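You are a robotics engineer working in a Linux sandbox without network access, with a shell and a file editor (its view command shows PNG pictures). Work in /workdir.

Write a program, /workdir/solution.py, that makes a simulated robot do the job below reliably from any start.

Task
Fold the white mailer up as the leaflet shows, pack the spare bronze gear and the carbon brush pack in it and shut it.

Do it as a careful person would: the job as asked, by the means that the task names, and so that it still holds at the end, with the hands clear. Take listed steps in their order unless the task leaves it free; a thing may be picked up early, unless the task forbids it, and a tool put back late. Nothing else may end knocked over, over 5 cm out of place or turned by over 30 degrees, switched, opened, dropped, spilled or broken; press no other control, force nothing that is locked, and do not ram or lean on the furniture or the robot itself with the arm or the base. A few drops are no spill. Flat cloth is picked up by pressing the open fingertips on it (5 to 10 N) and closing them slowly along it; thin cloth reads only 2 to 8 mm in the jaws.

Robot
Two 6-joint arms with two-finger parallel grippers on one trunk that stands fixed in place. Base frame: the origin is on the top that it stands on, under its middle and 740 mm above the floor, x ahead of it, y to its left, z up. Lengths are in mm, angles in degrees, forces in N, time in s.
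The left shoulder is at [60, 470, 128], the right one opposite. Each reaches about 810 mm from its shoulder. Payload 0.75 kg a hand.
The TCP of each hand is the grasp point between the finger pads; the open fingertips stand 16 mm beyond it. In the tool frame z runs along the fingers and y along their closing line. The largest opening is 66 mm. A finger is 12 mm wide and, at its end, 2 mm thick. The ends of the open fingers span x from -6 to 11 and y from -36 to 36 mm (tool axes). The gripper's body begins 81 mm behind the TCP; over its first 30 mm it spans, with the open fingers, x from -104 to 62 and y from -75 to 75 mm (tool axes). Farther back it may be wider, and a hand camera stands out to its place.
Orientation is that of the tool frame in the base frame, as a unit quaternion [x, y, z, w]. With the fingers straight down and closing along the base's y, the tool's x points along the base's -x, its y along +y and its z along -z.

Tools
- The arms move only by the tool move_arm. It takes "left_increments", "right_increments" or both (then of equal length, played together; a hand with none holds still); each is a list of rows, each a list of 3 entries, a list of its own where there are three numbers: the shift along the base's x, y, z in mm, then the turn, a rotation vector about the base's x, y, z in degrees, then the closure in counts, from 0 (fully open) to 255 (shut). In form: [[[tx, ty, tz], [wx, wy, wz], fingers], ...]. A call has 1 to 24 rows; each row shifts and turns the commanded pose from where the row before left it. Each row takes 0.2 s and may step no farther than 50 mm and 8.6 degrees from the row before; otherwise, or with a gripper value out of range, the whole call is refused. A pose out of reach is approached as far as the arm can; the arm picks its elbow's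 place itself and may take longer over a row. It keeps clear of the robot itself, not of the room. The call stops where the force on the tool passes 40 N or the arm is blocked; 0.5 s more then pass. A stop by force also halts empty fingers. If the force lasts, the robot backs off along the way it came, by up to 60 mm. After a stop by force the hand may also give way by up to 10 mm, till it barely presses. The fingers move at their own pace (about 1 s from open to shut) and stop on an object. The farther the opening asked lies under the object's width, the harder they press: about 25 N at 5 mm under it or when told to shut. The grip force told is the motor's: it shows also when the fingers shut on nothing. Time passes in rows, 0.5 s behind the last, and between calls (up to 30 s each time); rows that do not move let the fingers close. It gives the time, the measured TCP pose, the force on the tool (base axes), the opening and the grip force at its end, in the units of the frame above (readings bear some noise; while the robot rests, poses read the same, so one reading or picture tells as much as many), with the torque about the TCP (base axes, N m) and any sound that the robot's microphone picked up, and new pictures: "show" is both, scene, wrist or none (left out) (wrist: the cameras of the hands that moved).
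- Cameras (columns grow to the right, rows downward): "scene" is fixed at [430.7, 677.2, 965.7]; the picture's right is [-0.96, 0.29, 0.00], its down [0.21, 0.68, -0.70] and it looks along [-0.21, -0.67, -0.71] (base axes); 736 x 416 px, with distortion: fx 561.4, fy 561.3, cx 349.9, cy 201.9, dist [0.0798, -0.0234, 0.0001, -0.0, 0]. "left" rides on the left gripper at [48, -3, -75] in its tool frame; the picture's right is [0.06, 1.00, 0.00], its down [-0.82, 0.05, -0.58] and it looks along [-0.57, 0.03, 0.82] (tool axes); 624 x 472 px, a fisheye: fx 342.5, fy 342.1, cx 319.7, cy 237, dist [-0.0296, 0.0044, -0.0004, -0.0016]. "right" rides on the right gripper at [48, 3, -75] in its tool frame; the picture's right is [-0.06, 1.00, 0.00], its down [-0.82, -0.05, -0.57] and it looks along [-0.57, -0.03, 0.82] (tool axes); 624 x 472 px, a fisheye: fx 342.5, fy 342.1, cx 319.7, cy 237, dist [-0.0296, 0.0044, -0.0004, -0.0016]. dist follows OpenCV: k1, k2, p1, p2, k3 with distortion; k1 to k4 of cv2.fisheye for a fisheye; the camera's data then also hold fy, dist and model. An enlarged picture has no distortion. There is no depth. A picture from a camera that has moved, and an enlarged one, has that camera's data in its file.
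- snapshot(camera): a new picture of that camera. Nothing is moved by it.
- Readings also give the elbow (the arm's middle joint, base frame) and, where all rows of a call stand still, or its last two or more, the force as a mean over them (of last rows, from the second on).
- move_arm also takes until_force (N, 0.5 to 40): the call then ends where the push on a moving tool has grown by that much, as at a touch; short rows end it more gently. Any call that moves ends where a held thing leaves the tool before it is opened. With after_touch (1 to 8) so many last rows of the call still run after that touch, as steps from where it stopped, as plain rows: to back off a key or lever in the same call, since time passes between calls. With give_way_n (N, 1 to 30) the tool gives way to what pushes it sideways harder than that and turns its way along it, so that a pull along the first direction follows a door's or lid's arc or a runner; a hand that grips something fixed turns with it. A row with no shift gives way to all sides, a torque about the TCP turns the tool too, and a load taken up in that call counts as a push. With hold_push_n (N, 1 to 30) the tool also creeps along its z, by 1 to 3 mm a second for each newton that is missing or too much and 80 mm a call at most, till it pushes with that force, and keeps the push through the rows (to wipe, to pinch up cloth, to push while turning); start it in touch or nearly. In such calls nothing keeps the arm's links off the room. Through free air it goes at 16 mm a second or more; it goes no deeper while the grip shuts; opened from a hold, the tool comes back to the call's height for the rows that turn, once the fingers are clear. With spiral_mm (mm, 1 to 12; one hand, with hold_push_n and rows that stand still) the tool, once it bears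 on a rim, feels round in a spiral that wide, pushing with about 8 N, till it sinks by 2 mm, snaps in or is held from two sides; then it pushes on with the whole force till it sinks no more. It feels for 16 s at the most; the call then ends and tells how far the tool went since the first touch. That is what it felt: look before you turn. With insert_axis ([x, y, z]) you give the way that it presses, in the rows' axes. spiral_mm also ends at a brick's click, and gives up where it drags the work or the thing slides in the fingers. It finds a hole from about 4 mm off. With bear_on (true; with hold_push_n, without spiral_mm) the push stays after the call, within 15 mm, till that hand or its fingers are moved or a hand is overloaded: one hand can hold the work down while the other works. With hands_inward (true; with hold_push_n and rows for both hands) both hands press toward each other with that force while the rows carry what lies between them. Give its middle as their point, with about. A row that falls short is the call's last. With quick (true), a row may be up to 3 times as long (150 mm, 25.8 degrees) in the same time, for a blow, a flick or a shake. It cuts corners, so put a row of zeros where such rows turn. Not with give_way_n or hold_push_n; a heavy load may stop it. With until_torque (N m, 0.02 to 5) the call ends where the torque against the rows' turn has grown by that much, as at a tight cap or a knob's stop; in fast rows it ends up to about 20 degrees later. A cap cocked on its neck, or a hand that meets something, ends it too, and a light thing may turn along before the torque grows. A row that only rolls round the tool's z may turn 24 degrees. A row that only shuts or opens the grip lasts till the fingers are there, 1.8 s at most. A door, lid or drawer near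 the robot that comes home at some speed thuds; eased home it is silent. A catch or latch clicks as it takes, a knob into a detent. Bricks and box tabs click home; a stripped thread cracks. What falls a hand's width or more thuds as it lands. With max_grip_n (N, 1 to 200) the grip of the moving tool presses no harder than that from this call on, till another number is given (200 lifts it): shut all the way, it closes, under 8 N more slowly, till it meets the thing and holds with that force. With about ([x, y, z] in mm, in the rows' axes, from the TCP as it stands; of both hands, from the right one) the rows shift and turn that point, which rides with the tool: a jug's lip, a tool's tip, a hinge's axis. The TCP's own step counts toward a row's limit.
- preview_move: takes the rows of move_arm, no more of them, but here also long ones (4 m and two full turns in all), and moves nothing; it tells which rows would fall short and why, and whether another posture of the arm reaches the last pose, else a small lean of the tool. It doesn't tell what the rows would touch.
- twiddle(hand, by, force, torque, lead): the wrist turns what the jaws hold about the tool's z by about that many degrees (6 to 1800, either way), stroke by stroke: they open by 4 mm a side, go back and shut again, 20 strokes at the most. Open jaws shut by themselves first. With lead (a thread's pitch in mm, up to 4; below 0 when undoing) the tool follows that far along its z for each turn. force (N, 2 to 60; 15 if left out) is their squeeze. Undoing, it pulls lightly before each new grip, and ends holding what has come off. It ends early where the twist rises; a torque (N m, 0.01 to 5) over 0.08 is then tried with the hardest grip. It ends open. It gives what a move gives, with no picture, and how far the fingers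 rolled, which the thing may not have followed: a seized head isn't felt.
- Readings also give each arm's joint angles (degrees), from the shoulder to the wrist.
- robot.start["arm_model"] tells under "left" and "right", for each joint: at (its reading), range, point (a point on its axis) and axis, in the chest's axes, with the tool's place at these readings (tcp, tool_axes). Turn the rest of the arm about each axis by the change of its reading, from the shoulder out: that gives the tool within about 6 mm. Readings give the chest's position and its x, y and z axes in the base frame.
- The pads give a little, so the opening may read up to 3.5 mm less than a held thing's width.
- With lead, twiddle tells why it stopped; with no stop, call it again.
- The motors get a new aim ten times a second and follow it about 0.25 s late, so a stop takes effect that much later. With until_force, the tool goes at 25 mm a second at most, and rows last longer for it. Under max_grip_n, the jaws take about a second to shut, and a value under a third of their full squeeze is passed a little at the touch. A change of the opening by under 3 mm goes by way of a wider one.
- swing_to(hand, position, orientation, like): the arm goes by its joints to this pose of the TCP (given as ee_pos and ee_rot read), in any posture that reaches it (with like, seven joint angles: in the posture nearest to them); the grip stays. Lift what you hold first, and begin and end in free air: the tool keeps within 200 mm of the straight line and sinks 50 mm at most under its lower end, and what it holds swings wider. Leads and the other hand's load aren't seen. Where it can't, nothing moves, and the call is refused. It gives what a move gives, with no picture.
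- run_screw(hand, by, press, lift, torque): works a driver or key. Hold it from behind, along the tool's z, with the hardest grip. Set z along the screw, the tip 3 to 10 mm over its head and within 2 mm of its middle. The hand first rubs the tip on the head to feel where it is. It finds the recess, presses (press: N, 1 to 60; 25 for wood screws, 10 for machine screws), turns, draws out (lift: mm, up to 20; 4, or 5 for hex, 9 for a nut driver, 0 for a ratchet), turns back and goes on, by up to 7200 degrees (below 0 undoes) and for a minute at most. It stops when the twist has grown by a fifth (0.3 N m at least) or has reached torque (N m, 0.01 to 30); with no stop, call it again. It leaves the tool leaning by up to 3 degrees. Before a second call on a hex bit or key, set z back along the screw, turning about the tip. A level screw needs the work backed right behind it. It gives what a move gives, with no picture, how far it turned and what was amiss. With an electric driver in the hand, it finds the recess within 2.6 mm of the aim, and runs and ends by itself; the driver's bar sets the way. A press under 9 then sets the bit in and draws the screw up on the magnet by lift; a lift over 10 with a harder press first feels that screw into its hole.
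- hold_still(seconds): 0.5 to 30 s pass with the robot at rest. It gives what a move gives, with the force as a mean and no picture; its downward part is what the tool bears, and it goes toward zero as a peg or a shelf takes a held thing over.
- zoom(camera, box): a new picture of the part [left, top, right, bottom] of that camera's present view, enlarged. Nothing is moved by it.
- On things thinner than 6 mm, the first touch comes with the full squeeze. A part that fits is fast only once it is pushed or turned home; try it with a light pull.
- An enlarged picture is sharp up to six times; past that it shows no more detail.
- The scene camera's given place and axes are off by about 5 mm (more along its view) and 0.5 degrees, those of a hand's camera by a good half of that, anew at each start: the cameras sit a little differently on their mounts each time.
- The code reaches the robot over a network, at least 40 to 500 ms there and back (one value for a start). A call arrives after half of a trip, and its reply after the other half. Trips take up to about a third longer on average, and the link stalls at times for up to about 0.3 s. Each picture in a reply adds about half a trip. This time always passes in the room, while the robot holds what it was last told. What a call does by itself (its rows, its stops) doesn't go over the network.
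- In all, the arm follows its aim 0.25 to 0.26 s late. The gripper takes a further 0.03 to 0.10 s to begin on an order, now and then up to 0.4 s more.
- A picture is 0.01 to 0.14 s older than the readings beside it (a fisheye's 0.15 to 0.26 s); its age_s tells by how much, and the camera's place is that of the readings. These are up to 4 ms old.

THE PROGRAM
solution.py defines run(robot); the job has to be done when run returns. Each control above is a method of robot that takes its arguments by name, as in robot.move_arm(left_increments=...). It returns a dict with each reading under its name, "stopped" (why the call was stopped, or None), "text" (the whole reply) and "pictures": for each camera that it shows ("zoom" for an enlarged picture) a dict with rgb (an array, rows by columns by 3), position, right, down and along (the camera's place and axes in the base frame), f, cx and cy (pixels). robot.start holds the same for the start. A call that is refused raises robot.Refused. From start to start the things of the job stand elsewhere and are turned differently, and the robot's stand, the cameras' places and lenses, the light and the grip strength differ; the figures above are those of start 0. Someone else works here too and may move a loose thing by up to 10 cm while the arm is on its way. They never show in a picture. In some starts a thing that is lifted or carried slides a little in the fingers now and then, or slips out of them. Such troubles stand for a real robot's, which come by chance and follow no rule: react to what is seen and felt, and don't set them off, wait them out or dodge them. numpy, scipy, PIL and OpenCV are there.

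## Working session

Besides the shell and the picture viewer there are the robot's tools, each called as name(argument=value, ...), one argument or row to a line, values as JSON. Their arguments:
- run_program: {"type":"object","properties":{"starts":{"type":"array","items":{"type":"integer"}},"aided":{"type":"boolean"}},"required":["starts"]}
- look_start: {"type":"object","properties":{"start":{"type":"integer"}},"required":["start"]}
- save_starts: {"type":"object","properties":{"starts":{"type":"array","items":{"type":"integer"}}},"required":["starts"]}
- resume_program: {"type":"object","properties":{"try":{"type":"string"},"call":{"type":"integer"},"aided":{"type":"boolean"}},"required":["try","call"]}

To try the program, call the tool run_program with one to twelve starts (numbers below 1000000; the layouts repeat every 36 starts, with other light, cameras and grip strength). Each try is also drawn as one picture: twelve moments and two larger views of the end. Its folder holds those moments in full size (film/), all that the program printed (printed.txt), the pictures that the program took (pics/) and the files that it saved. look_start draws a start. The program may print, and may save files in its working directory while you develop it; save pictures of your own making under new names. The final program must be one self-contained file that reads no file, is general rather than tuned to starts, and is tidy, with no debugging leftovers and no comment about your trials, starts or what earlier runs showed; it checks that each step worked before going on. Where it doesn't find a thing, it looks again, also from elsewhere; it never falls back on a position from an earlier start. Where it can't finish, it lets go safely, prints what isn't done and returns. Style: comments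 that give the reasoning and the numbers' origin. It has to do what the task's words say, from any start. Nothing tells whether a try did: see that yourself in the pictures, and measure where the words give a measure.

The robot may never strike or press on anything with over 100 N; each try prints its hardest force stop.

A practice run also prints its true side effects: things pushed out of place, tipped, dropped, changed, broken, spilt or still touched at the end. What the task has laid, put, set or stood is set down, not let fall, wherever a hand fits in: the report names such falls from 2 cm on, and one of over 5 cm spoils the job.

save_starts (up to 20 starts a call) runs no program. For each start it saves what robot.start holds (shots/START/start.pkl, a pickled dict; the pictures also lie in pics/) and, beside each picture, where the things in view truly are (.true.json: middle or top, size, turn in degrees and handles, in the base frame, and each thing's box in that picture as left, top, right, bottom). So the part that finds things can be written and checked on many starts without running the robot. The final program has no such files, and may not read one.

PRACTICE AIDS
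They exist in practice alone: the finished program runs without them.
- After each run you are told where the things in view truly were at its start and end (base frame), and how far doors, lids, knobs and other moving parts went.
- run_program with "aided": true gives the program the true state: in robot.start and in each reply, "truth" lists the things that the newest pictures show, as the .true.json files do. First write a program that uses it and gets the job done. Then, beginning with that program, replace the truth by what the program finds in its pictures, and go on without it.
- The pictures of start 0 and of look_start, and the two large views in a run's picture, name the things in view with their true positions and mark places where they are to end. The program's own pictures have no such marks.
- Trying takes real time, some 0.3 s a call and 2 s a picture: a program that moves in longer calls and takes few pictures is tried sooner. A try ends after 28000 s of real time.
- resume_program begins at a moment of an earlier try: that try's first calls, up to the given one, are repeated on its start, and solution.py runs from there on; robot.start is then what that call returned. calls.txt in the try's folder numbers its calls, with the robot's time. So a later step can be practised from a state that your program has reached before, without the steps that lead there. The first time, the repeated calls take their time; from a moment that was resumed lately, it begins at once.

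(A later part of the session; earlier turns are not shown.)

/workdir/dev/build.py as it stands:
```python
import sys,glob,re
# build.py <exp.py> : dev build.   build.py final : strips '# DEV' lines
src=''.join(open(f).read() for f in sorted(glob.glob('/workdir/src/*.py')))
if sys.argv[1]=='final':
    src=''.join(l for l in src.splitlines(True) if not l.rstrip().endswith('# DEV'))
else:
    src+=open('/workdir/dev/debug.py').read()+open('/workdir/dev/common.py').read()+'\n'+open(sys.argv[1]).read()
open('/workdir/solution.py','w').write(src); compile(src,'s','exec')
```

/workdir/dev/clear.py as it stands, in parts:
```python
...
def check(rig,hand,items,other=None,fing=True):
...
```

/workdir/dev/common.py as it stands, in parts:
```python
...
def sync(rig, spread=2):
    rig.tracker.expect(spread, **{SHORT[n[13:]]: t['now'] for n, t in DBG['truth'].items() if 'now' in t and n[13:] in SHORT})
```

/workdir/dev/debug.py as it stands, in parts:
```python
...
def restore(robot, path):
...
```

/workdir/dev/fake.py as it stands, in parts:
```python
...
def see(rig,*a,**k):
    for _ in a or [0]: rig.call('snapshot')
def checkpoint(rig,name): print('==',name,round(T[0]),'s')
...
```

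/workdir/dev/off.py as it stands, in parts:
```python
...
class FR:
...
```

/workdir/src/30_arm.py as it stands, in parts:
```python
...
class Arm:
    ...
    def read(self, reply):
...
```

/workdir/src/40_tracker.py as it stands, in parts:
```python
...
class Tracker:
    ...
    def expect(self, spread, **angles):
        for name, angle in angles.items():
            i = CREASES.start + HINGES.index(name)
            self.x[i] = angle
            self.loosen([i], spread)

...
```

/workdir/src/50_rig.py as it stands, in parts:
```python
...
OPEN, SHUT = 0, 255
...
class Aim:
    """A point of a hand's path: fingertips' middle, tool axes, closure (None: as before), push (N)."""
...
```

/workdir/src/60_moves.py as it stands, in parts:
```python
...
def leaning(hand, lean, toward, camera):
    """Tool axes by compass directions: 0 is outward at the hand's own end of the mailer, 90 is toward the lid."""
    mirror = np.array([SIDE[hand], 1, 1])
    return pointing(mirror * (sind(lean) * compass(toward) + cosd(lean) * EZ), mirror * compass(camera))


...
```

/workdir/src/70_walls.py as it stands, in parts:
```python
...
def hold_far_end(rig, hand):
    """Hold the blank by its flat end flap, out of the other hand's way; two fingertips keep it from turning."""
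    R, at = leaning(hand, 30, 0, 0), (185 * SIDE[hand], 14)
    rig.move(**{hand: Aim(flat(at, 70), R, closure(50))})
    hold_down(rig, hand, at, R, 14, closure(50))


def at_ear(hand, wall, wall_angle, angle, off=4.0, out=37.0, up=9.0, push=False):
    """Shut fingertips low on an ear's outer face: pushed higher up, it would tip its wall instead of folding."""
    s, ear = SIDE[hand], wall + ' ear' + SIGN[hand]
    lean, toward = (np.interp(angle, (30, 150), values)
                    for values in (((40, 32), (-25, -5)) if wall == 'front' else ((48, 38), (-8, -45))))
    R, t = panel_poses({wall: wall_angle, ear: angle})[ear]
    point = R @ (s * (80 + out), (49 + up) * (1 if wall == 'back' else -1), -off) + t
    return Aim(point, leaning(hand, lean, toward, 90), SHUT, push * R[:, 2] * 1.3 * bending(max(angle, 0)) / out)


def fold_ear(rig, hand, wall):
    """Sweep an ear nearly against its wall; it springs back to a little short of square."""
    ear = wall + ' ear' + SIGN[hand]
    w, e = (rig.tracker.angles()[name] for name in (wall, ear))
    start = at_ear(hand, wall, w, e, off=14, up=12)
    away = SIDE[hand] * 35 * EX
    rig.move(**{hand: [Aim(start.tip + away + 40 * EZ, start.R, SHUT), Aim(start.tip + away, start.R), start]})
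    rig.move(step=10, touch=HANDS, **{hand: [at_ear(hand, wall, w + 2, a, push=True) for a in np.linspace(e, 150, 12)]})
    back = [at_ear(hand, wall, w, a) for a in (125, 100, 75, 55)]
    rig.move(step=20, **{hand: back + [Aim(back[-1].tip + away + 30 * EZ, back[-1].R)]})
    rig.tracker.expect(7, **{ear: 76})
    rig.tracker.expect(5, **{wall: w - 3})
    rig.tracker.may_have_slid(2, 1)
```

```bash
cd /workdir && cat dev/e22.py; cat dev/clear.py; cat dev/off.py; cat dev/common.py; cat dev/e20.py; cat src/20_mailer.py
```

```text
@guarded
def run(robot):
    rig = restore(robot, '/workdir/runs/050_start32/ck_F.pkl'); tr = rig.tracker
    x0, P0 = tr.x.copy(), tr.P.copy()
    def probe(tag, n=2):
        o = ''
        for k in range(n):
            cam = rig.picture('right'); tr.P = P0.copy(); tr.may_have_slid(6, 1.5)
            a, m, x, P = tr.match(cam, 'right'); tr.P = P0.copy()
            p = tr.camera_pose(cam, 'right', np.r_[x0, np.zeros(6)])[0]
            o += f' [{a}/{m} {x[0] - x0[0]:.1f} {x[1] - x0[1]:.1f} {np.degrees(x[2] - x0[2]):.2f}]'
        log('P', tag, np.degrees(rig.arms['right'].q), o)
    R = leaning('right', 15, 0, 90); c = np.array([-60, -60, 40.])
    rig.move(right=Aim(c, R, OPEN)); probe('first')
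    for name, d, step in (('v+ fast', EY, 30), ('v- fast', -EY, 30), ('v+ slow', EY, 4), ('v- slow', -EY, 4), ('u+', EX, 10), ('u-', -EX, 10), ('z+', EZ, 10), ('z-', -EZ, 10)):
        rig.move(right=Aim(c - 20 * d, R)); rig.move(right=Aim(c, R), step=step); probe(name, 3 if 'fast' in name else 2)
    rig.move(right=Aim(c - 20 * EY, R)); rig.move(right=Aim(c, R), step=6)
    for k in range(1, 7):
        rig.move(right=Aim(c - 2 * k * EY, R), step=4); probe(f'back {2 * k}', 1)
# exec after off.py: check(rig,hand,[(aim,angles)...]) prints joint angles and the nearest panel per hand part
from scipy.spatial import cKDTree
def boxpts(lo,hi,d=7):
    g=[np.linspace(a,b,max(2,int((b-a)/d)+1)) for a,b in zip(lo,hi)]
    P=np.stack(np.meshgrid(*g),-1).reshape(-1,3); return P[((P==lo)|(P==hi)).any(1)]
def finger(w,s):
    P=[]
    for b in np.r_[0:20:2.5,20:80:5]:
        yi=w/2+.087*b; yo=w/2+np.interp(b,[0,50,80],[1.5,21,25]); x0,x1=np.interp(b,[0,65],[-3,-25]),np.interp(b,[0,65],[8,30])
        P+=[(x,s*y,14.5-b) for x in np.linspace(x0,x1,4) for y in (yi,yo)]
    return np.array(P)
BODY=dict(rail=boxpts((-20,-76,-102),(20,76,-72)),cam=boxpts((35,-15,-95),(62,15,-70)),d405=boxpts((-110,-22,-130),(-55,22,-85)),wrist=boxpts((-35,-35,-215),(35,35,-102),12))
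def cloud(arm,q,w):
    tip,R=arm.pose(q); p=tip-R@TIP
    parts={k:p+v@R.T for k,v in dict(BODY,fp=finger(w,1),fm=finger(w,-1)).items()}
    return parts
def paneldist(P,name,pose):
    R,t=pose; L=(P-t)@R; out=PANELS[name][3].astype(np.float32); dz=np.abs(L[:,2]-1.5)-1.5
    best=99
    for i in np.where(dz<8)[0]:
        d=-cv2.pointPolygonTest(out,(float(L[i,0]),float(L[i,1])),True)
        best=min(best,np.hypot(max(d,0),max(dz[i],0)) if (d>0 or dz[i]>0) else max(d,dz[i]))
    return best

def check(rig,hand,items,other=None,fing=True):
    arm=rig.arms[hand]; M,o=rig.tracker.frame(); q=arm.aim.copy(); last=rig.goal[hand]
    for aim,ang in items:
        a=aim.moved(M,o)
        for t in np.linspace(0,1,12)[1:]:
            b=last.toward(a,t); q2=arm.solve(b.tip,b.R,q)
            if q2 is None: print('UNREACHABLE',np.round(aim.tip),np.degrees(q)); return
            q=q2
        last=a; C=cloud(arm,q,66*(1-(aim.grip or 0)/255)); out=[]
        poses={k:(M@R,M@t+o) for k,(R,t) in panel_poses(dict(rig.tracker.angles(),**ang)).items()}
        for k,P in C.items():
            if k[0]=='f': 
                if not fing: continue
                P=P[np.linalg.norm(P-a.tip,axis=1)>18]
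            d,n=min((paneldist(P,n,poses[n]),abbr(n)) for n in PANELS)
            if P[:,2].min()<min(d,25): d,n=P[:,2].min(),'table'
            if d<(25 if n=='table' else 12): out.append(f'{k}-{n} {d:.0f}')
            m=(np.hypot(P[:,0],P[:,1])-np.where(P[:,2]<70,45,25)).min()
            if m<25: out.append(f'{k}-mast {m:.0f}')
        if other is not None:
            oa=rig.arms[OTHER[hand]]; g=other.moved(M,o); D=cloud(oa,oa.posture(g.tip,g.R,1),66*(1-(other.grip or 0)/255))
            d=cKDTree(np.vstack(list(D.values()))).query(np.vstack(list(C.values())))[0].min()
            if d<30: out.append(f'HANDS {d:.0f}')
        print({abbr(k):round(v) for k,v in ang.items()},np.round(aim.tip).astype(int),np.degrees(q).astype(int),', '.join(out))
# offline helpers: exec the library, load a checkpoint
import glob,os,pickle,sys
os.chdir('/tmp')
exec(''.join(open(f).read() for f in sorted(glob.glob('/workdir/src/*.py')))+open('/workdir/dev/debug.py').read()+open('/workdir/dev/common.py').read())
class FR:
    def __init__(s,n=32): s.start=pickle.load(open(f'/workdir/shots/{n}/start.pkl','rb'))
import json
def loadcam(p,rig=None,h=None):
    c=json.load(open(p[:-4]+'.json')); c['rgb']=cv2.imread(p)[:,:,::-1].copy(); cam=Camera(c)
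    if h:   # joint angles from the camera's pose
        arm=rig.arms[h]; st=rig.robot.start; c0=Camera(st['pictures'][h]); a0=Arm(st,h); p0,R0=a0.forward(a0.q)[:2]
        Rm=R0.T@c0.R; pm=R0.T@(c0.p-p0); R=cam.R@Rm.T; p=cam.p-R@pm; q=arm.q.copy()
        for i in range(60):
            p1,R1,J=arm.forward(q)[:3]; W=np.array([1,1,1,200,200,200.]); J=J*W[:,None]
            d=np.linalg.solve(J.T@J+4*np.eye(6),J.T@(W*np.r_[p-p1,log_rot(R@R1.T)])); q+=d*min(1,.3/(abs(d).max()+1e-12))
        cam.q=q
    return cam
def lean(side, deg, roll=0, swing=0):
    R = tool_axes([-side * sind(deg), 0, -cosd(deg)], [0, -side, 0])
    return spin(EX, swing) @ R @ spin(EZ, roll)
def calibrate(rig):
    for h in HANDS:
        cam = Camera(rig.robot.start['pictures'][h]); cam.q = rig.arms[h].q.copy(); rig.tracker.see_fingers(cam, h)
    views = [(70, 10, 150, 0, 0, 0), (120, -20, 110, 25, 70, 0), (130, 20, 100, 30, -70, 0), (110, -60, 90, 15, 0, 20), (160, 0, 70, 25, 0, 0)]
    for u, v, z, ln, roll, sw in views:
        rig.move(**{h: Aim((s * max(u, 115), v, z), lean(s, ln, roll * s, sw), OPEN) for h, s in (('left', 1), ('right', -1))})
        rig.look('left', 'right')
    rig.look('scene')
    for h in HANDS:
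        c = rig.arms[h].calibration; log(h, np.degrees(c[:10]), c[10:13], np.degrees(c[13:]))
def now(n): return DBG['truth'].get('white mailer ' + n, {'now': None})['now']
def A(n): return now(n) or 0
def sync(rig, spread=2):
    rig.tracker.expect(spread, **{SHORT[n[13:]]: t['now'] for n, t in DBG['truth'].items() if 'now' in t and n[13:] in SHORT})
def side_R(s, deg): return lean(s, deg, -90 * s)
def hem_point(s, o, t, i, rho, v, z=1.5):
    k = '+' if s > 0 else '-'
    P, T = panel_poses({'outer' + k: o, 'top' + k: t, 'inner' + k: i})['inner' + k]
    return P @ np.array([s * (148.1 + rho), v, z]) + T
def closure(w): return 255 * (1 - w / 66)
def by_finger(point, R, w, toward):
    y = R[:, 1] * np.sign(R[:, 1] @ toward)
    return Aim(point - w / 2 * y, R, closure(w))
def prebend(rig, s, hand, v=-20):
    f = Flap((202.7 * s, v), (-s, 0), 57, 1.)
    get_under(rig, hand, f, side_R(s, 15), side_R(s, 33))
    def held(o, t, i, rho=13, f=0):
        return Aim(hem_point(s, o, t, i, rho, v), side_R(s, 90 - o - t - i), SHUT, f * np.array([-s * cosd(o), 0, -sind(o)]))
    R = side_R(s, 35)
    rig.move(step=10, touch=HANDS, **{hand: [by_finger(hem_point(s, o, 3, i, rho, v, 0), R, w, s * EX)
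             for o, i, rho, w in ((6, 38, 44, 66), (9, 42, 35, 52), (10, 42, 24, 38), (10, 42, 14, 24))]})
    rig.move(step=4, touch=HANDS, **{hand: Aim(hem_point(s, 12, 3, 40, 13, v), R, closure(14))})
    rig.grip(hand, SHUT)
    rig.move(step=12, touch=HANDS, **{hand: [held(35, 5, 40), held(65, 3, 25), held(96, 0, 10)]})
    checkpoint(rig, 'g')
    rig.move(step=12, touch=HANDS, **{hand: [held(60, 8, 55), held(35, 12, 85), held(26, 12, 100, f=3)]})
    rig.move(step=6, touch=HANDS, **{hand: held(26, 14, 98, f=7)})
    def reach(): return np.linalg.norm((rig.local(hand)[0] - (83.3 * s, v, 1.5))[[0, 2]])
    r0 = reach()
    for f in (10, 11.5, 13, 14.5, 16, 17.5):
        rig.move(step=3, touch=HANDS, **{hand: held(26, 20, 92, f=f)}); log('   r', round(reach() - r0, 1))
        if reach() < r0 - 3: break
    rig.move(step=12, touch=HANDS, **{hand: [held(35, 65, 20), held(45, 50, 15)]})
    R = side_R(s, -12); p = hem_point(s, 45, 55, 20, 13, v)
    rig.move(step=20, **{hand: [Aim(p, R, closure(25)), Aim(p - 20 * R[:, 2], R, closure(50)), Aim(p - 55 * R[:, 2], R, closure(62))]})
def roll(rig, s, hand, o, t, i, v=-20):
    def pusher(o, t, i, rho, w, ln, off=0): return by_finger(hem_point(s, o, t, i, rho, v, -off - 1), side_R(s, ln), w, -s * EX)
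    def both(zo, t, i, rho):
        a, b = np.array([85.3 * s, v, zo]), hem_point(s, 90, t, i, rho, v, -.5)
        return Aim((a + b) / 2, side_R(s, np.degrees(np.arctan2(b[2] - a[2], abs(b[0] - a[0])))), closure(np.linalg.norm(b - a)))
    def outer(u, z, w, ln): return by_finger(np.array([s * u, v, z]), side_R(s, ln), w, s * EX)
    rig.move(step=25, **{hand: [pusher(o, t, i, 75, 62, 20, 25), outer(185, 45, 62, 33)]})
    rig.move(step=10, touch=HANDS, **{hand: [outer(160, 45, 62, 33), outer(118, 44, 49, 33)]})
    rig.move(step=10, touch=HANDS, **{hand: [outer(100, 44, 47, 33), outer(85.3, 44, 47, 31)]})
    rig.move(step=7, touch=HANDS, **{hand: [both(40, 70, 45, 36)]})
    rig.move(step=7, touch=HANDS, **{hand: [both(30, 78, 58, 40)]})
    rig.move(step=7, touch=HANDS, **{hand: [both(17, 86, 72, 47)]})
    V = side_R(s, 0)
    rig.move(step=4, touch=HANDS, **{hand: Aim((77.5 * s, v, 13), V, closure(17))})
    checkpoint(rig, 'p')
    rig.move(step=4, touch=HANDS, **{hand: Aim((80 * s, v, 12), V, closure(10))})
@guarded
def run(robot):
    rig = restore(robot, '/workdir/runs/012_start32/ck_cal.pkl'); tr = rig.tracker
    L = side_R(1, 33)
    rig.move(right=lower_finger((-207, -20, 40), side_R(-1, 15)), left=Aim((62, -15, 40), L, SHUT))
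    hold_down(rig, 'left', (62, -15), L, 15)
    prebend(rig, -1, 'right'); checkpoint(rig, 'a')
    o, t, i = A('left outer wall') or 45, A('left wall top') or 60, A('left inner wall')
    if t < 35: return
    roll(rig, -1, 'right', o, t, i); checkpoint(rig, 'b')
    V = side_R(-1, 0)
    rig.grip('right', 150)
    rig.move(right=[Aim((-80, -20, 90), V), Aim((-140, -20, 110), lean(-1, 25, 90), OPEN)], step=25)
    see(rig, 'zoom', 'right', w=120); checkpoint(rig, 'c')


# ---------------------------------------------------------------- the mailer
# Mailer frame: origin under the floor's middle, u along the long side, v toward the lid, z up.
# The outline was measured on rectified pictures of the flat blank (mm).
CARD = 3.0


def make_panels():
    """name -> (parent, point on the crease, crease axis, outline, indices of the outline's sides that are no cut)."""
    def flip(points, su, sv=1):
        return [(su * u, sv * v) for u, v in points]

    notch = [(10.6, -106.2), (9, -100.7), (4.5, -96.5)]
    corner = [(66.8, 200.7), (66.8, 230.5), (65.2, 238), (60.6, 244.8), (53.5, 249.4), (46, 251)]
    ear = [(80, 52), (120.3, 52), (124.3, 56), (124.3, 88), (99.6, 102.8), (80, 104)]
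    wing = [(72, 109), (80, 110), (88, 113.5), (95, 118), (103.8, 126.3), (112, 136.5), (120, 149), (120, 176),
            (72, 193.6)]
    panels = {
        'floor': (None, (0, 0), (1, 0), [(83.3, 49), (-83.3, 49), (-83.3, -49), (83.3, -49)], (0, 1, 2, 3)),
        'front': ('floor', (0, -49), (-1, 0), [(80, -49), (-80, -49), (-80, -106.2)] + flip(notch, -1)
                  + [(0, -95.5)] + notch[::-1] + [(80, -106.2)], (0, 1, 10)),
        'back': ('floor', (0, 49), (1, 0), [(79.7, 49), (79.7, 107), (-79.7, 107), (-79.7, 49)], (0, 1, 2, 3)),
        'lid': ('back', (0, 107), (1, 0), [(72, 107), (72, 200.7), (-72, 200.7), (-72, 107)], (0, 1, 2, 3)),
        'flap': ('lid', (0, 200.7), (1, 0), corner + flip(corner, -1)[::-1], (11,)),
    }
    for s, k in ((1, '+'), (-1, '-')):
        axis = (0, -s)
        panels.update({
            'front ear' + k: ('front', (80 * s, 0), axis, flip(ear, s, -1), (5,)),
            'back ear' + k: ('back', (80 * s, 0), axis, flip(ear, s), (5,)),
            'outer' + k: ('floor', (83.3 * s, 0), axis,
                          flip([(83.3, 50), (83.3, -50), (141.3, -50), (141.3, 50)], s), (0, 2)),
            'top' + k: ('outer' + k, (141.3 * s, 0), axis,
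                        flip([(141.3, 45.7), (141.3, -45.7), (148.1, -45.4), (148.1, 45.4)], s), (0, 2)),
            'inner' + k: ('top' + k, (148.1 * s, 0), axis,
                          flip([(148.1, 45.4), (148.1, -45.4), (202.7, -42.7), (202.7, -11), (202.7, 11),
                                (202.7, 42.7)], s), (0, 3)),
            'wing' + k: ('lid', (71.6 * s, 0), axis, flip(wing, s), (8,)),
        })
    return {name: (parent, np.array([*at, CARD / 2]), np.array([*axis, 0.0]), np.array(outline, float), joined)
            for name, (parent, at, axis, outline, joined) in panels.items()}


PANELS = make_panels()
HINGES = list(PANELS)[1:]
SLOTS = [np.array([(73.9 * s, 10.9), (78.4 * s, 10.9), (78.4 * s, -10.9), (73.9 * s, -10.9)]) for s in (1, -1)]


def panel_poses(angles):
    """name -> (R, t) that carries a point of the flat blank to its place at these crease angles (degrees)."""
    poses = {'floor': (np.eye(3), np.zeros(3))}
    for name in HINGES:
        parent, at, axis = PANELS[name][:3]
        Rp, tp = poses[parent]
        R = spin(axis, angles.get(name, 0.0))
        poses[name] = (Rp @ R, Rp @ (at - R @ at) + tp)
    return poses


def outline_samples(outline, skip=(), hole=False, gap=4.0):
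    """Rows (u, v, outward normal) every few mm along an outline."""
    after = np.roll(outline, -1, 0)
    sense = np.sign(np.sum(outline[:, 0] * after[:, 1] - outline[:, 1] * after[:, 0])) * (-1 if hole else 1)
    rows = []
    for i, (a, b) in enumerate(zip(outline, after)):
        length = np.linalg.norm(b - a)
        if i not in skip and length >= gap:
            n = int(length / gap)
            rows += [[*(a + (b - a) * (k + .5) / n), sense * (b - a)[1] / length, -sense * (b - a)[0] / length]
                     for k in range(n)]
    return np.array(rows).reshape(-1, 4)


CUT_EDGES = {name: outline_samples(panel[3], panel[4]) for name, panel in PANELS.items()}
CUT_EDGES['floor'] = np.vstack([outline_samples(slot, hole=True) for slot in SLOTS])
```

```bash
cd /workdir; cat dev/debug.py; cat dev/fake.py
```

```text
# ---------------------------------------------------------------- DEV harness
import pickle, os, traceback, time
T0 = time.time()
np.set_printoptions(precision=1, suppress=True, linewidth=170)
DBG = dict(calls=0, truth={}, fresh=set(), n=0)
def log(*a):
    with open('log.txt', 'a') as f: print(*a, file=f)
SHORT = {'front wall': 'front', 'back wall': 'back', 'lid': 'lid', 'tuck flap': 'flap'}
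for _k, _s in (('right', '+'), ('left', '-')):
    SHORT.update({_k + ' front ear': 'front ear' + _s, _k + ' back ear': 'back ear' + _s, _k + ' outer wall': 'outer' + _s,
                  _k + ' wall top': 'top' + _s, _k + ' inner wall': 'inner' + _s, _k + ' lid wing': 'wing' + _s})
def abbr(n): return n.replace('front ear', 'fe').replace('back ear', 'be').replace('outer', 'o').replace('inner', 'i').replace('top', 't').replace('wing', 'w')
def debug_call(rig, tool):
    DBG['calls'] += 1; DBG['clock'] = rig.reply.get('clock', DBG.get('clock'))
    DBG['fresh'] = set()
    for t in rig.reply.get('truth', []):
        DBG['truth'][t['name']] = t; DBG['fresh'].add(t['name'])
    for l in rig.reply['text'].split('\n'):
        if not l.startswith(('clock', 'left_', 'right_', 'chest', 'left joints', 'right joints', 'stops so far')) and 'times; it has' not in l and l.strip() not in ('', 'taken') and not l.startswith('taken'):
            log('   !', l[:200])
def truth_line():
    o = []
    for n in DBG['truth']:
        t = DBG['truth'][n]
        if n not in DBG['fresh']: continue
        if n == 'white mailer': o.insert(0, f"M({t['centre'][0]:.0f},{t['centre'][1]:.0f},{t['centre'][2]:.0f}) y{t['yaw']:.0f} t{t['tilt']}")
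        elif 'now' in t and abs(t['now']) > .9: o.append(f"{abbr(SHORT[n[13:]])}={t['now']:.0f}")
    return ' '.join(o)
def debug_move(rig, paths):
    M, c = rig.tracker.frame(); o = f"#{DBG['calls']} {DBG['clock']:.0f}s/{time.time() - T0:.0f}"
    for h in paths:
        a = rig.arms[h]
        o += f" {h[0].upper()}{rig.local(h)[0]} e{M.T @ (a.pose()[0] - rig.goal[h].tip)} F{np.round(M.T @ a.force).astype(int)}" + (f" w{a.width}" if 0.3 < a.width < 65 else '') + (f' q{np.degrees(a.q[3:]).astype(int)}' if a.q[4] < .3 else '')
    log(o, '|', truth_line())
    with open('rec.pkl', 'ab') as f:
        pickle.dump({h: (a.q, a.command, a.force, a.side, DBG['calls']) for h, a in rig.arms.items() if h in paths}, f)
def debug_match(tr, cam, source, agree, in_view, good, x):
    sd = np.sqrt(np.diag(tr.P))
    log(f"#{DBG['calls']} match {source} {agree}/{in_view} {'ok' if good else 'BAD'} ({x[0]:.1f},{x[1]:.1f}) y{np.degrees(x[2]):.1f} sd{sd[:2]}",
        ' '.join(f'{abbr(n)}={a:.0f}~{s:.0f}' for n, a, s in zip(HINGES, x[CREASES], sd[CREASES]) if abs(a) > 1 or s > 1), '|', truth_line())
    im = cv2.resize(cam.rgb[:, :, ::-1], None, fx=1, fy=1)
    px = tr.linearise(cam, source, np.r_[x, np.zeros(6)] if source != 'scene' else x)[0]
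    for p in px: cv2.circle(im, (int(p[0] * 16), int(p[1] * 16)), 14, (0, 0, 255), -1, cv2.LINE_AA, 4)
    cv2.imwrite(f"m{DBG['calls']:03d}_{source}.jpg", im)
def checkpoint(rig, name):
    r, rep = rig.robot, rig.reply; rig.robot = rig.reply = None
    st = dict(rig.__dict__); st['arms'] = {h: a.__dict__ for h, a in rig.arms.items()}; st['goal'] = {h: (g.tip, g.R, g.grip, g.force) for h, g in rig.goal.items()}; st['tracker'] = {k: v for k, v in rig.tracker.__dict__.items() if k != 'arms'}
    pickle.dump((st, DBG), open(f'ck_{name}.pkl', 'wb')); rig.robot, rig.reply = r, rep
    log(f"== checkpoint {name} call {DBG['calls']}")
def restore(robot, path):
    st, d = pickle.load(open(path, 'rb')); DBG.update(d)
    rig = Rig.__new__(Rig); rig.__dict__.update(st); rig.robot, rig.reply = robot, robot.start
    rig.goal = {h: Aim(*(g if len(g) > 2 else (*g, 0))) for h, g in st['goal'].items()}
    rig.arms = {}
    for h in HANDS:
        a = rig.arms[h] = Arm.__new__(Arm); a.__dict__.update(st['arms'][h])
    rig.tracker = Tracker.__new__(Tracker); rig.tracker.__dict__.update(st['tracker']); rig.tracker.arms = rig.arms
    return rig
def truth_place(rig, mm=1., deg=.5):
    t = DBG['truth']['white mailer']; rig.tracker.put(t['centre'][0], t['centre'][1], np.radians(t['yaw']), mm, deg)
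def see(rig, *src, w=170, at=(0, 30, 30)):
    """pictures for me: zoom on the mailer, hand cameras"""
    for s in src or ('zoom',):
        if s == 'zoom':
            if 'scene' not in DBG: DBG['scene'] = rig.call('snapshot', camera='scene')['pictures']['scene']
            c = Camera(DBG['scene']); M, o = rig.tracker.frame(); P = o + M @ np.array(at, float)
            x, y = c.project(P); r = w * 1.5 * c.f[0] / np.linalg.norm(P - c.p)
            rig.call('zoom', camera='scene', box=[int(max(0, x - r)), int(max(0, y - r * .565)), int(min(736, x + r)), int(min(416, y + r * .565))])
        else: rig.call('snapshot', camera=s)
        log(f"#{DBG['calls']} see {s} |", truth_line())
def guarded(f):
    def run(robot):
        for t in robot.start.get('truth', []): DBG['truth'][t['name']] = t
        try: f(robot)
        except Exception: log(traceback.format_exc()[-900:]); print('EXC')
    return run
# kinematic stand-in for the robot + clearance report.  usage: python3 dev/fake.py  (runs /workdir/solution.py)
import os,sys,pickle
os.chdir('/tmp'); open('log.txt','w').close()
exec(open('/workdir/solution.py').read())
from scipy.spatial import cKDTree
def boxpts(lo,hi,d=7):
    g=[np.linspace(a,b,max(2,int((b-a)/d)+1)) for a,b in zip(lo,hi)]
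    P=np.stack(np.meshgrid(*g),-1).reshape(-1,3); return P[((P==lo)|(P==hi)).any(1)]
def finger(w,s):
    P=[]
    for b in np.r_[0:20:2.5,20:80:5]:
        yi=w/2+.087*b; yo=w/2+np.interp(b,[0,50,80],[1.5,21,25]); x0,x1=np.interp(b,[0,65],[-3,-25]),np.interp(b,[0,65],[8,30])
        P+=[(x,s*y,14.5-b) for x in np.linspace(x0,x1,4) for y in (yi,yo)]
    return np.array(P)
BODY=dict(rail=boxpts((-20,-76,-102),(20,76,-72)),cam=boxpts((35,-15,-95),(62,15,-70)),d405=boxpts((-110,-22,-130),(-55,22,-85)),wrist=boxpts((-35,-35,-215),(35,35,-102),12))
def cloud(arm,q,w):
    tip,R=arm.pose(q); p=tip-R@TIP
    parts={k:p+v@R.T for k,v in dict(BODY,fp=finger(w,1),fm=finger(w,-1)).items()}
    return parts
def paneldist(P,name,pose):
    R,t=pose; L=(P-t)@R; out=PANELS[name][3].astype(np.float32); dz=np.abs(L[:,2]-1.5)-1.5
    best=99
    for i in np.where(dz<8)[0]:
        d=-cv2.pointPolygonTest(out,(float(L[i,0]),float(L[i,1])),True)
        best=min(best,np.hypot(max(d,0),max(dz[i],0)) if (d>0 or dz[i]>0) else max(d,dz[i]))
    return best
class Fake:
    class Refused(Exception): pass
    def __init__(s): s.start=pickle.load(open(f'/workdir/shots/{int(sys.argv[1]) if len(sys.argv)>1 else 32}/start.pkl','rb')); s.start['truth']=[]
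T=[0]; seen=set()
_row=Arm.row
def row(self,q,grip):
    self.trace=getattr(self,'trace',[])+[(q,grip)]; return _row(self,q,grip)
Arm.row=row
def call(rig,tool,**kw):
    DBG['calls']+=1; DBG['clock']=T[0]
    if tool=='move_arm':
        n=max(len(getattr(a,'trace',[])) for a in rig.arms.values()); T[0]+=.2*n+.9; worst={}
        M,o=rig.tracker.frame(); poses={k:(M@R,M@t+o) for k,(R,t) in panel_poses(rig.tracker.angles()).items()}
        def note(k,d,lim):
            if d<lim: worst[k]=min(worst.get(k,99),d)
        for i in range(n):
            C={}
            for h,a in rig.arms.items():
                tr=getattr(a,'trace',[]); q,g=tr[i] if tr else (a.q,a.grip)
                if tr:
                    note(h[0]+' jointstep',-np.degrees(abs(q-a.q).max()),-16); note(h[0]+' J5',abs(np.degrees(q[4])),10)
                    note(h[0]+' J3',np.degrees(q[2]),25)
                a.q=q; a.width=66*(1-g/255); C[h]=cloud(a,q,a.width)
                for k,P in C[h].items():
                    if not tr and i: continue
                    if k[0]!='f': note(f'{h[0]} {k}-table',P[:,2].min(),20)
                    note(f'{h[0]} {k}-mast',(np.hypot(P[:,0],P[:,1])-np.where(P[:,2]<70,45,25)).min(),15)
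                    if k[0]!='f' or os.environ.get('FING'):
                        for nm in PANELS: note(f'{h[0]} {k}-{abbr(nm)}',paneldist(P,nm,poses[nm]),6 if k[0]!='f' else 1)
            note('hands',cKDTree(np.vstack(list(C['left'].values()))).query(np.vstack(list(C['right'].values())))[0].min(),20)
        for a in rig.arms.values(): a.trace=[]
        if worst: print(f"#{DBG['calls']} {DBG.get('stage','')}",', '.join(f'{k} {v:.0f}' for k,v in worst.items()))
    else: T[0]+=.5
    rig.reply={'stopped':None,'text':''}; return rig.reply
Arm.give=lambda s,q,f:np.zeros(6); Rig.call=call; Arm.trim=lambda s,g:None
Rig.look=lambda rig,*s,**k:[rig.call('snapshot') is not None for _ in s]
lag=lambda rig,h:np.array([3.,3,0])*np.array([1 if h=="right" else -1,1,1])
def see(rig,*a,**k):
    for _ in a or [0]: rig.call('snapshot')
def checkpoint(rig,name): print('==',name,round(T[0]),'s')
A=lambda n:80
run(Fake()); print('time',round(T[0])); 
l=open('log.txt').read()
if 'Traceback' in l or 'Trouble' in l or 'Error' in l: print(l[l.index('Traceback'):][-400:])
```

```bash
cd /workdir && sed -i 's/((48, 38), (-8, -45))))/((43, 38), (-10, -45))))/' src/70_walls.py && cat > dev/e23.py <<'E'
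@guarded
def run(robot):
    rig = restore(robot, '/workdir/runs/054_start32/ck_F.pkl'); tr = rig.tracker
    tr.expect(2, **{'back': 77, 'back ear+': -8, 'back ear-': -8, 'front': 75, 'front ear+': -15, 'front ear-': -15})
    hold_far_end(rig, 'left')
    fold_ear(rig, 'right', 'back'); see(rig, 'zoom', w=110); checkpoint(rig, 'a')
    sync(rig)
    fold_ear(rig, 'right', 'front'); see(rig, 'zoom', w=110); checkpoint(rig, 'b')
E
python3 dev/build.py dev/e23.py && python3 dev/fake.py
```

```text
#112  r jointstep -24, r rail-table 18, r rail-w- 0
#113  r rail-table 18, r rail-w- 0
== a 17 s
== b 26 s
time 26
```

```bash
cd /workdir && cat > /tmp/t.py <<'E'
exec(open('/workdir/dev/off.py').read()); exec(open('/workdir/dev/clear.py').read())
rig=restore(FR(32),'/workdir/runs/054_start32/ck_F.pkl'); tr=rig.tracker
tr.expect(2, **{'back': 77, 'back ear+': -8, 'back ear-': -8, 'front': 75, 'front ear+': -15, 'front ear-': -15})
for hand in ('right','left'):
  for cam,lean,tw in ((90,43,-10),(55,45,-10),(120,45,-10),(55,45,-20)):
    print(hand,cam,lean,tw)
    it=[]
    for a in (-8,10,30,60,90,120,150):
        m=at_ear(hand,'back',77,a,off=12 if a<0 else 4)
        l,t=(np.interp(a,(30,150),v) for v in ((lean,38),(tw,-45)))
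        m.R=leaning(hand,l,t,np.interp(a,(30,150),(cam,70)))
        it.append((m,{'back ear'+SIGN[hand]:a}))
    check(rig,hand,it)
E
python3 /tmp/t.py | cut -c1-150
```

```text
right 90 43 -10
{'be-': -8} [-115   69    6] [ 60   6 142  96  27 -34] rail-w- -1, fp-be- -1, fm-be- 1
{'be-': 10} [-117   50   10] [ 56   6 140  90  29 -30] rail-w- 12, fp-be- 2, fm-be- 7
{'be-': 30} [-115   38   13] [ 55   7 138  86  30 -27] rail-table 23, fp-be- 2, fm-be- 9
{'be-': 60} [-103   22   17] [ 51  11 129  69  37 -17] fp-be- 5, fm-be- 11
{'be-': 90} [-86  15  19] [ 51  15 121  59  44 -10] fp-be- 8, fm-table 24
{'be-': 120} [-66  17  18] [ 53  20 112  52  50  -5] fm-table 23
{'be-': 150} [-51  28  16] [ 55  23 106  47  55  -1] fp-be- 7, fm-table 21
right 55 45 -10
{'be-': -8} [-115   69    6] [ 60   6 142 101  29 -65] rail-w- 1, fp-be- -1, fm-be- 0
{'be-': 10} [-117   50   10] [ 56   6 141  94  31 -61] rail-w- 10, fp-be- -1, fm-be- 6
{'be-': 30} [-115   38   13] [ 54   7 139  90  32 -58] fp-be- 2, fm-be- 6
{'be-': 60} [-103   22   17] [ 51  11 130  72  38 -39] fp-be- 4, fm-be- 9
{'be-': 90} [-86  15  19] [ 51  15 121  60  44 -25] fp-be- 7, fm-table 25
{'be-': 120} [-66  17  18] [ 53  20 112  52  50 -12] fm-table 24
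{'be-': 150} [-51  28  16] [ 55  23 106  47  55  -1] fp-be- 7, fm-table 21
right 120 45 -10
{'be-': -8} [-115   69    6] [ 60   7 143 102  30 -17] rail-table 13, d405-table 22, fp-be- -1, fm-be- 4
{'be-': 10} [-117   50   10] [ 56   7 141  95  31 -13] rail-table 17, fp-be- -1, fm-be- 8
{'be-': 30} [-115   38   13] [ 54   7 139  91  32 -10] rail-table 20, fp-be- 2, fm-be- 10
{'be-': 60} [-103   22   17] [ 51  11 130  72  38  -3] fp-be- 5
{'be-': 90} [-86  15  19] [ 51  15 121  61  44   0] fp-be- 9, fm-table 22
{'be-': 120} [-66  17  18] [ 53  20 113  52  50   0] fm-table 23
{'be-': 150} [-51  28  16] [ 55  23 106  47  55  -1] fp-be- 7, fm-table 21
right 55 45 -20
{'be-': -8} [-115   69    6] [ 56   9 138  86  36 -53] rail-w- 2, fp-be- -1, fm-be- 1
{'be-': 10} [-117   50   10] [ 52   9 136  80  38 -50] fp-be- 0, fm-be- 7
{'be-': 30} [-115   38   13] [ 51  10 134  77  39 -48] fp-be- 1, fm-be- 7
{'be-': 60} [-103   22   17] [ 49  13 126  66  44 -35] fp-be- 4, fm-be- 9
{'be-': 90} [-86  15  19] [ 50  17 118  57  48 -22] fp-be- 7, fm-table 25
{'be-': 120} [-66  17  18] [ 52  21 111  51  52 -11] fm-table 24
{'be-': 150} [-51  28  16] [ 55  23 106  47  55  -1] fp-be- 7, fm-table 21
left 90 43 -10
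{'be+': -8} [115  69   6] [ 60   4 144 103  26 -38] rail-w+ -0, fp-be+ 1, fm-be+ -1
{'be+': 10} [117  50  10] [ 56   4 143  95  28 -34] rail-table 20, fp-be+ 7, fm-be+ 2
{'be+': 30} [115  38  13] [ 54   5 141  91  29 -31] rail-table 23, fp-be+ 9, fm-be+ 2
{'be+': 60} [103  22  17] [ 51   9 133  73  36 -20] fp-be+ 11, fm-be+ 5
{'be+': 90} [86 15 19] [ 50  13 124  62  43 -12] fp-table 24, fm-be+ 8
{'be+': 120} [66 17 18] [ 52  18 116  55  48  -7] fp-table 23
{'be+': 150} [51 28 16] [ 54  21 109  50  53  -3] fp-table 21, fm-be+ 7
left 55 45 -10
{'be+': -8} [115  69   6] [ 60   5 145 108  28 -69] rail-w+ 3, fp-be+ 0, fm-be+ -1
{'be+': 10} [117  50  10] [ 56   5 143 100  30 -65] fp-be+ 6, fm-be+ -1
{'be+': 30} [115  38  13] [ 53   5 141  96  31 -62] fp-be+ 6, fm-be+ 2
{'be+': 60} [103  22  17] [ 50   9 133  76  37 -43] fp-be+ 9, fm-be+ 4
{'be+': 90} [86 15 19] [ 50  13 124  64  43 -28] fp-table 25, fm-be+ 7
{'be+': 120} [66 17 18] [ 52  18 116  56  48 -15] fp-table 24
{'be+': 150} [51 28 16] [ 54  21 109  50  53  -3] fp-table 21, fm-be+ 7
left 120 45 -10
{'be+': -8} [115  69   6] [ 60   5 145 108  29 -21] rail-table 13, d405-table 22, fp-be+ 4, fm-be+ -1
{'be+': 10} [117  50  10] [ 55   5 144 101  30 -17] rail-table 17, fp-be+ 8, fm-be+ -1
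{'be+': 30} [115  38  13] [ 53   5 142  96  31 -14] rail-table 20, fp-be+ 10, fm-be+ 2
{'be+': 60} [103  22  17] [ 50   9 133  77  37  -6] fm-be+ 5
{'be+': 90} [86 15 19] [ 50  13 124  64  43  -3] fp-table 22, fm-be+ 9
{'be+': 120} [66 17 18] [ 52  18 116  56  48  -2] fp-table 23
{'be+': 150} [51 28 16] [ 54  21 109  50  53  -3] fp-table 21, fm-be+ 7
left 55 45 -20
{'be+': -8} [115  69   6] [ 55   7 141  91  35 -57] rail-w+ 5, fp-be+ 1, fm-be+ -1
{'be+': 10} [117  50  10] [ 52   7 139  85  37 -54] fp-be+ 7, fm-be+ 0
{'be+': 30} [115  38  13] [ 50   8 137  82  38 -52] rail-table 19, fp-be+ 7, fm-be+ 1
{'be+': 60} [103  22  17] [ 48  11 129  69  43 -38] fp-be+ 9, fm-be+ 4
{'be+': 90} [86 15 19] [ 49  15 122  61  47 -25] fp-table 25, fm-be+ 7
{'be+': 120} [66 17 18] [ 51  18 114  54  50 -14] fp-table 24
{'be+': 150} [51 28 16] [ 54  21 109  50  53  -3] fp-table 21, fm-be+ 7
```

```bash
cd /workdir && python3 - <<'E'
p='src/70_walls.py'; s=open(p).read()
s=s.replace("""    lean, toward = (np.interp(angle, (30, 150), values)
                    for values in (((40, 32), (-25, -5)) if wall == 'front' else ((43, 38), (-10, -45))))""",
"""    tilts = ((40, 32), (-25, -5), (90, 90)) if wall == 'front' else ((45, 38), (-18, -45), (55, 70))
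    hand_axes = leaning(hand, *(np.interp(angle, (30, 150), values) for values in tilts))""")
s=s.replace("return Aim(point, leaning(hand, lean, toward, 90), SHUT,","return Aim(point, hand_axes, SHUT,")
s=s.replace("start = at_ear(hand, wall, w, e, off=14, up=12)","start = at_ear(hand, wall, w, e, off=14, up=12, out=40)")
open(p,'w').write(s)
E
python3 dev/build.py dev/e23.py && python3 dev/fake.py
```

```text
#112  r jointstep -18, r rail-table 15, r rail-w- 3
#113  r rail-table 14, r rail-w- 5
== a 17 s
== b 26 s
time 26
```

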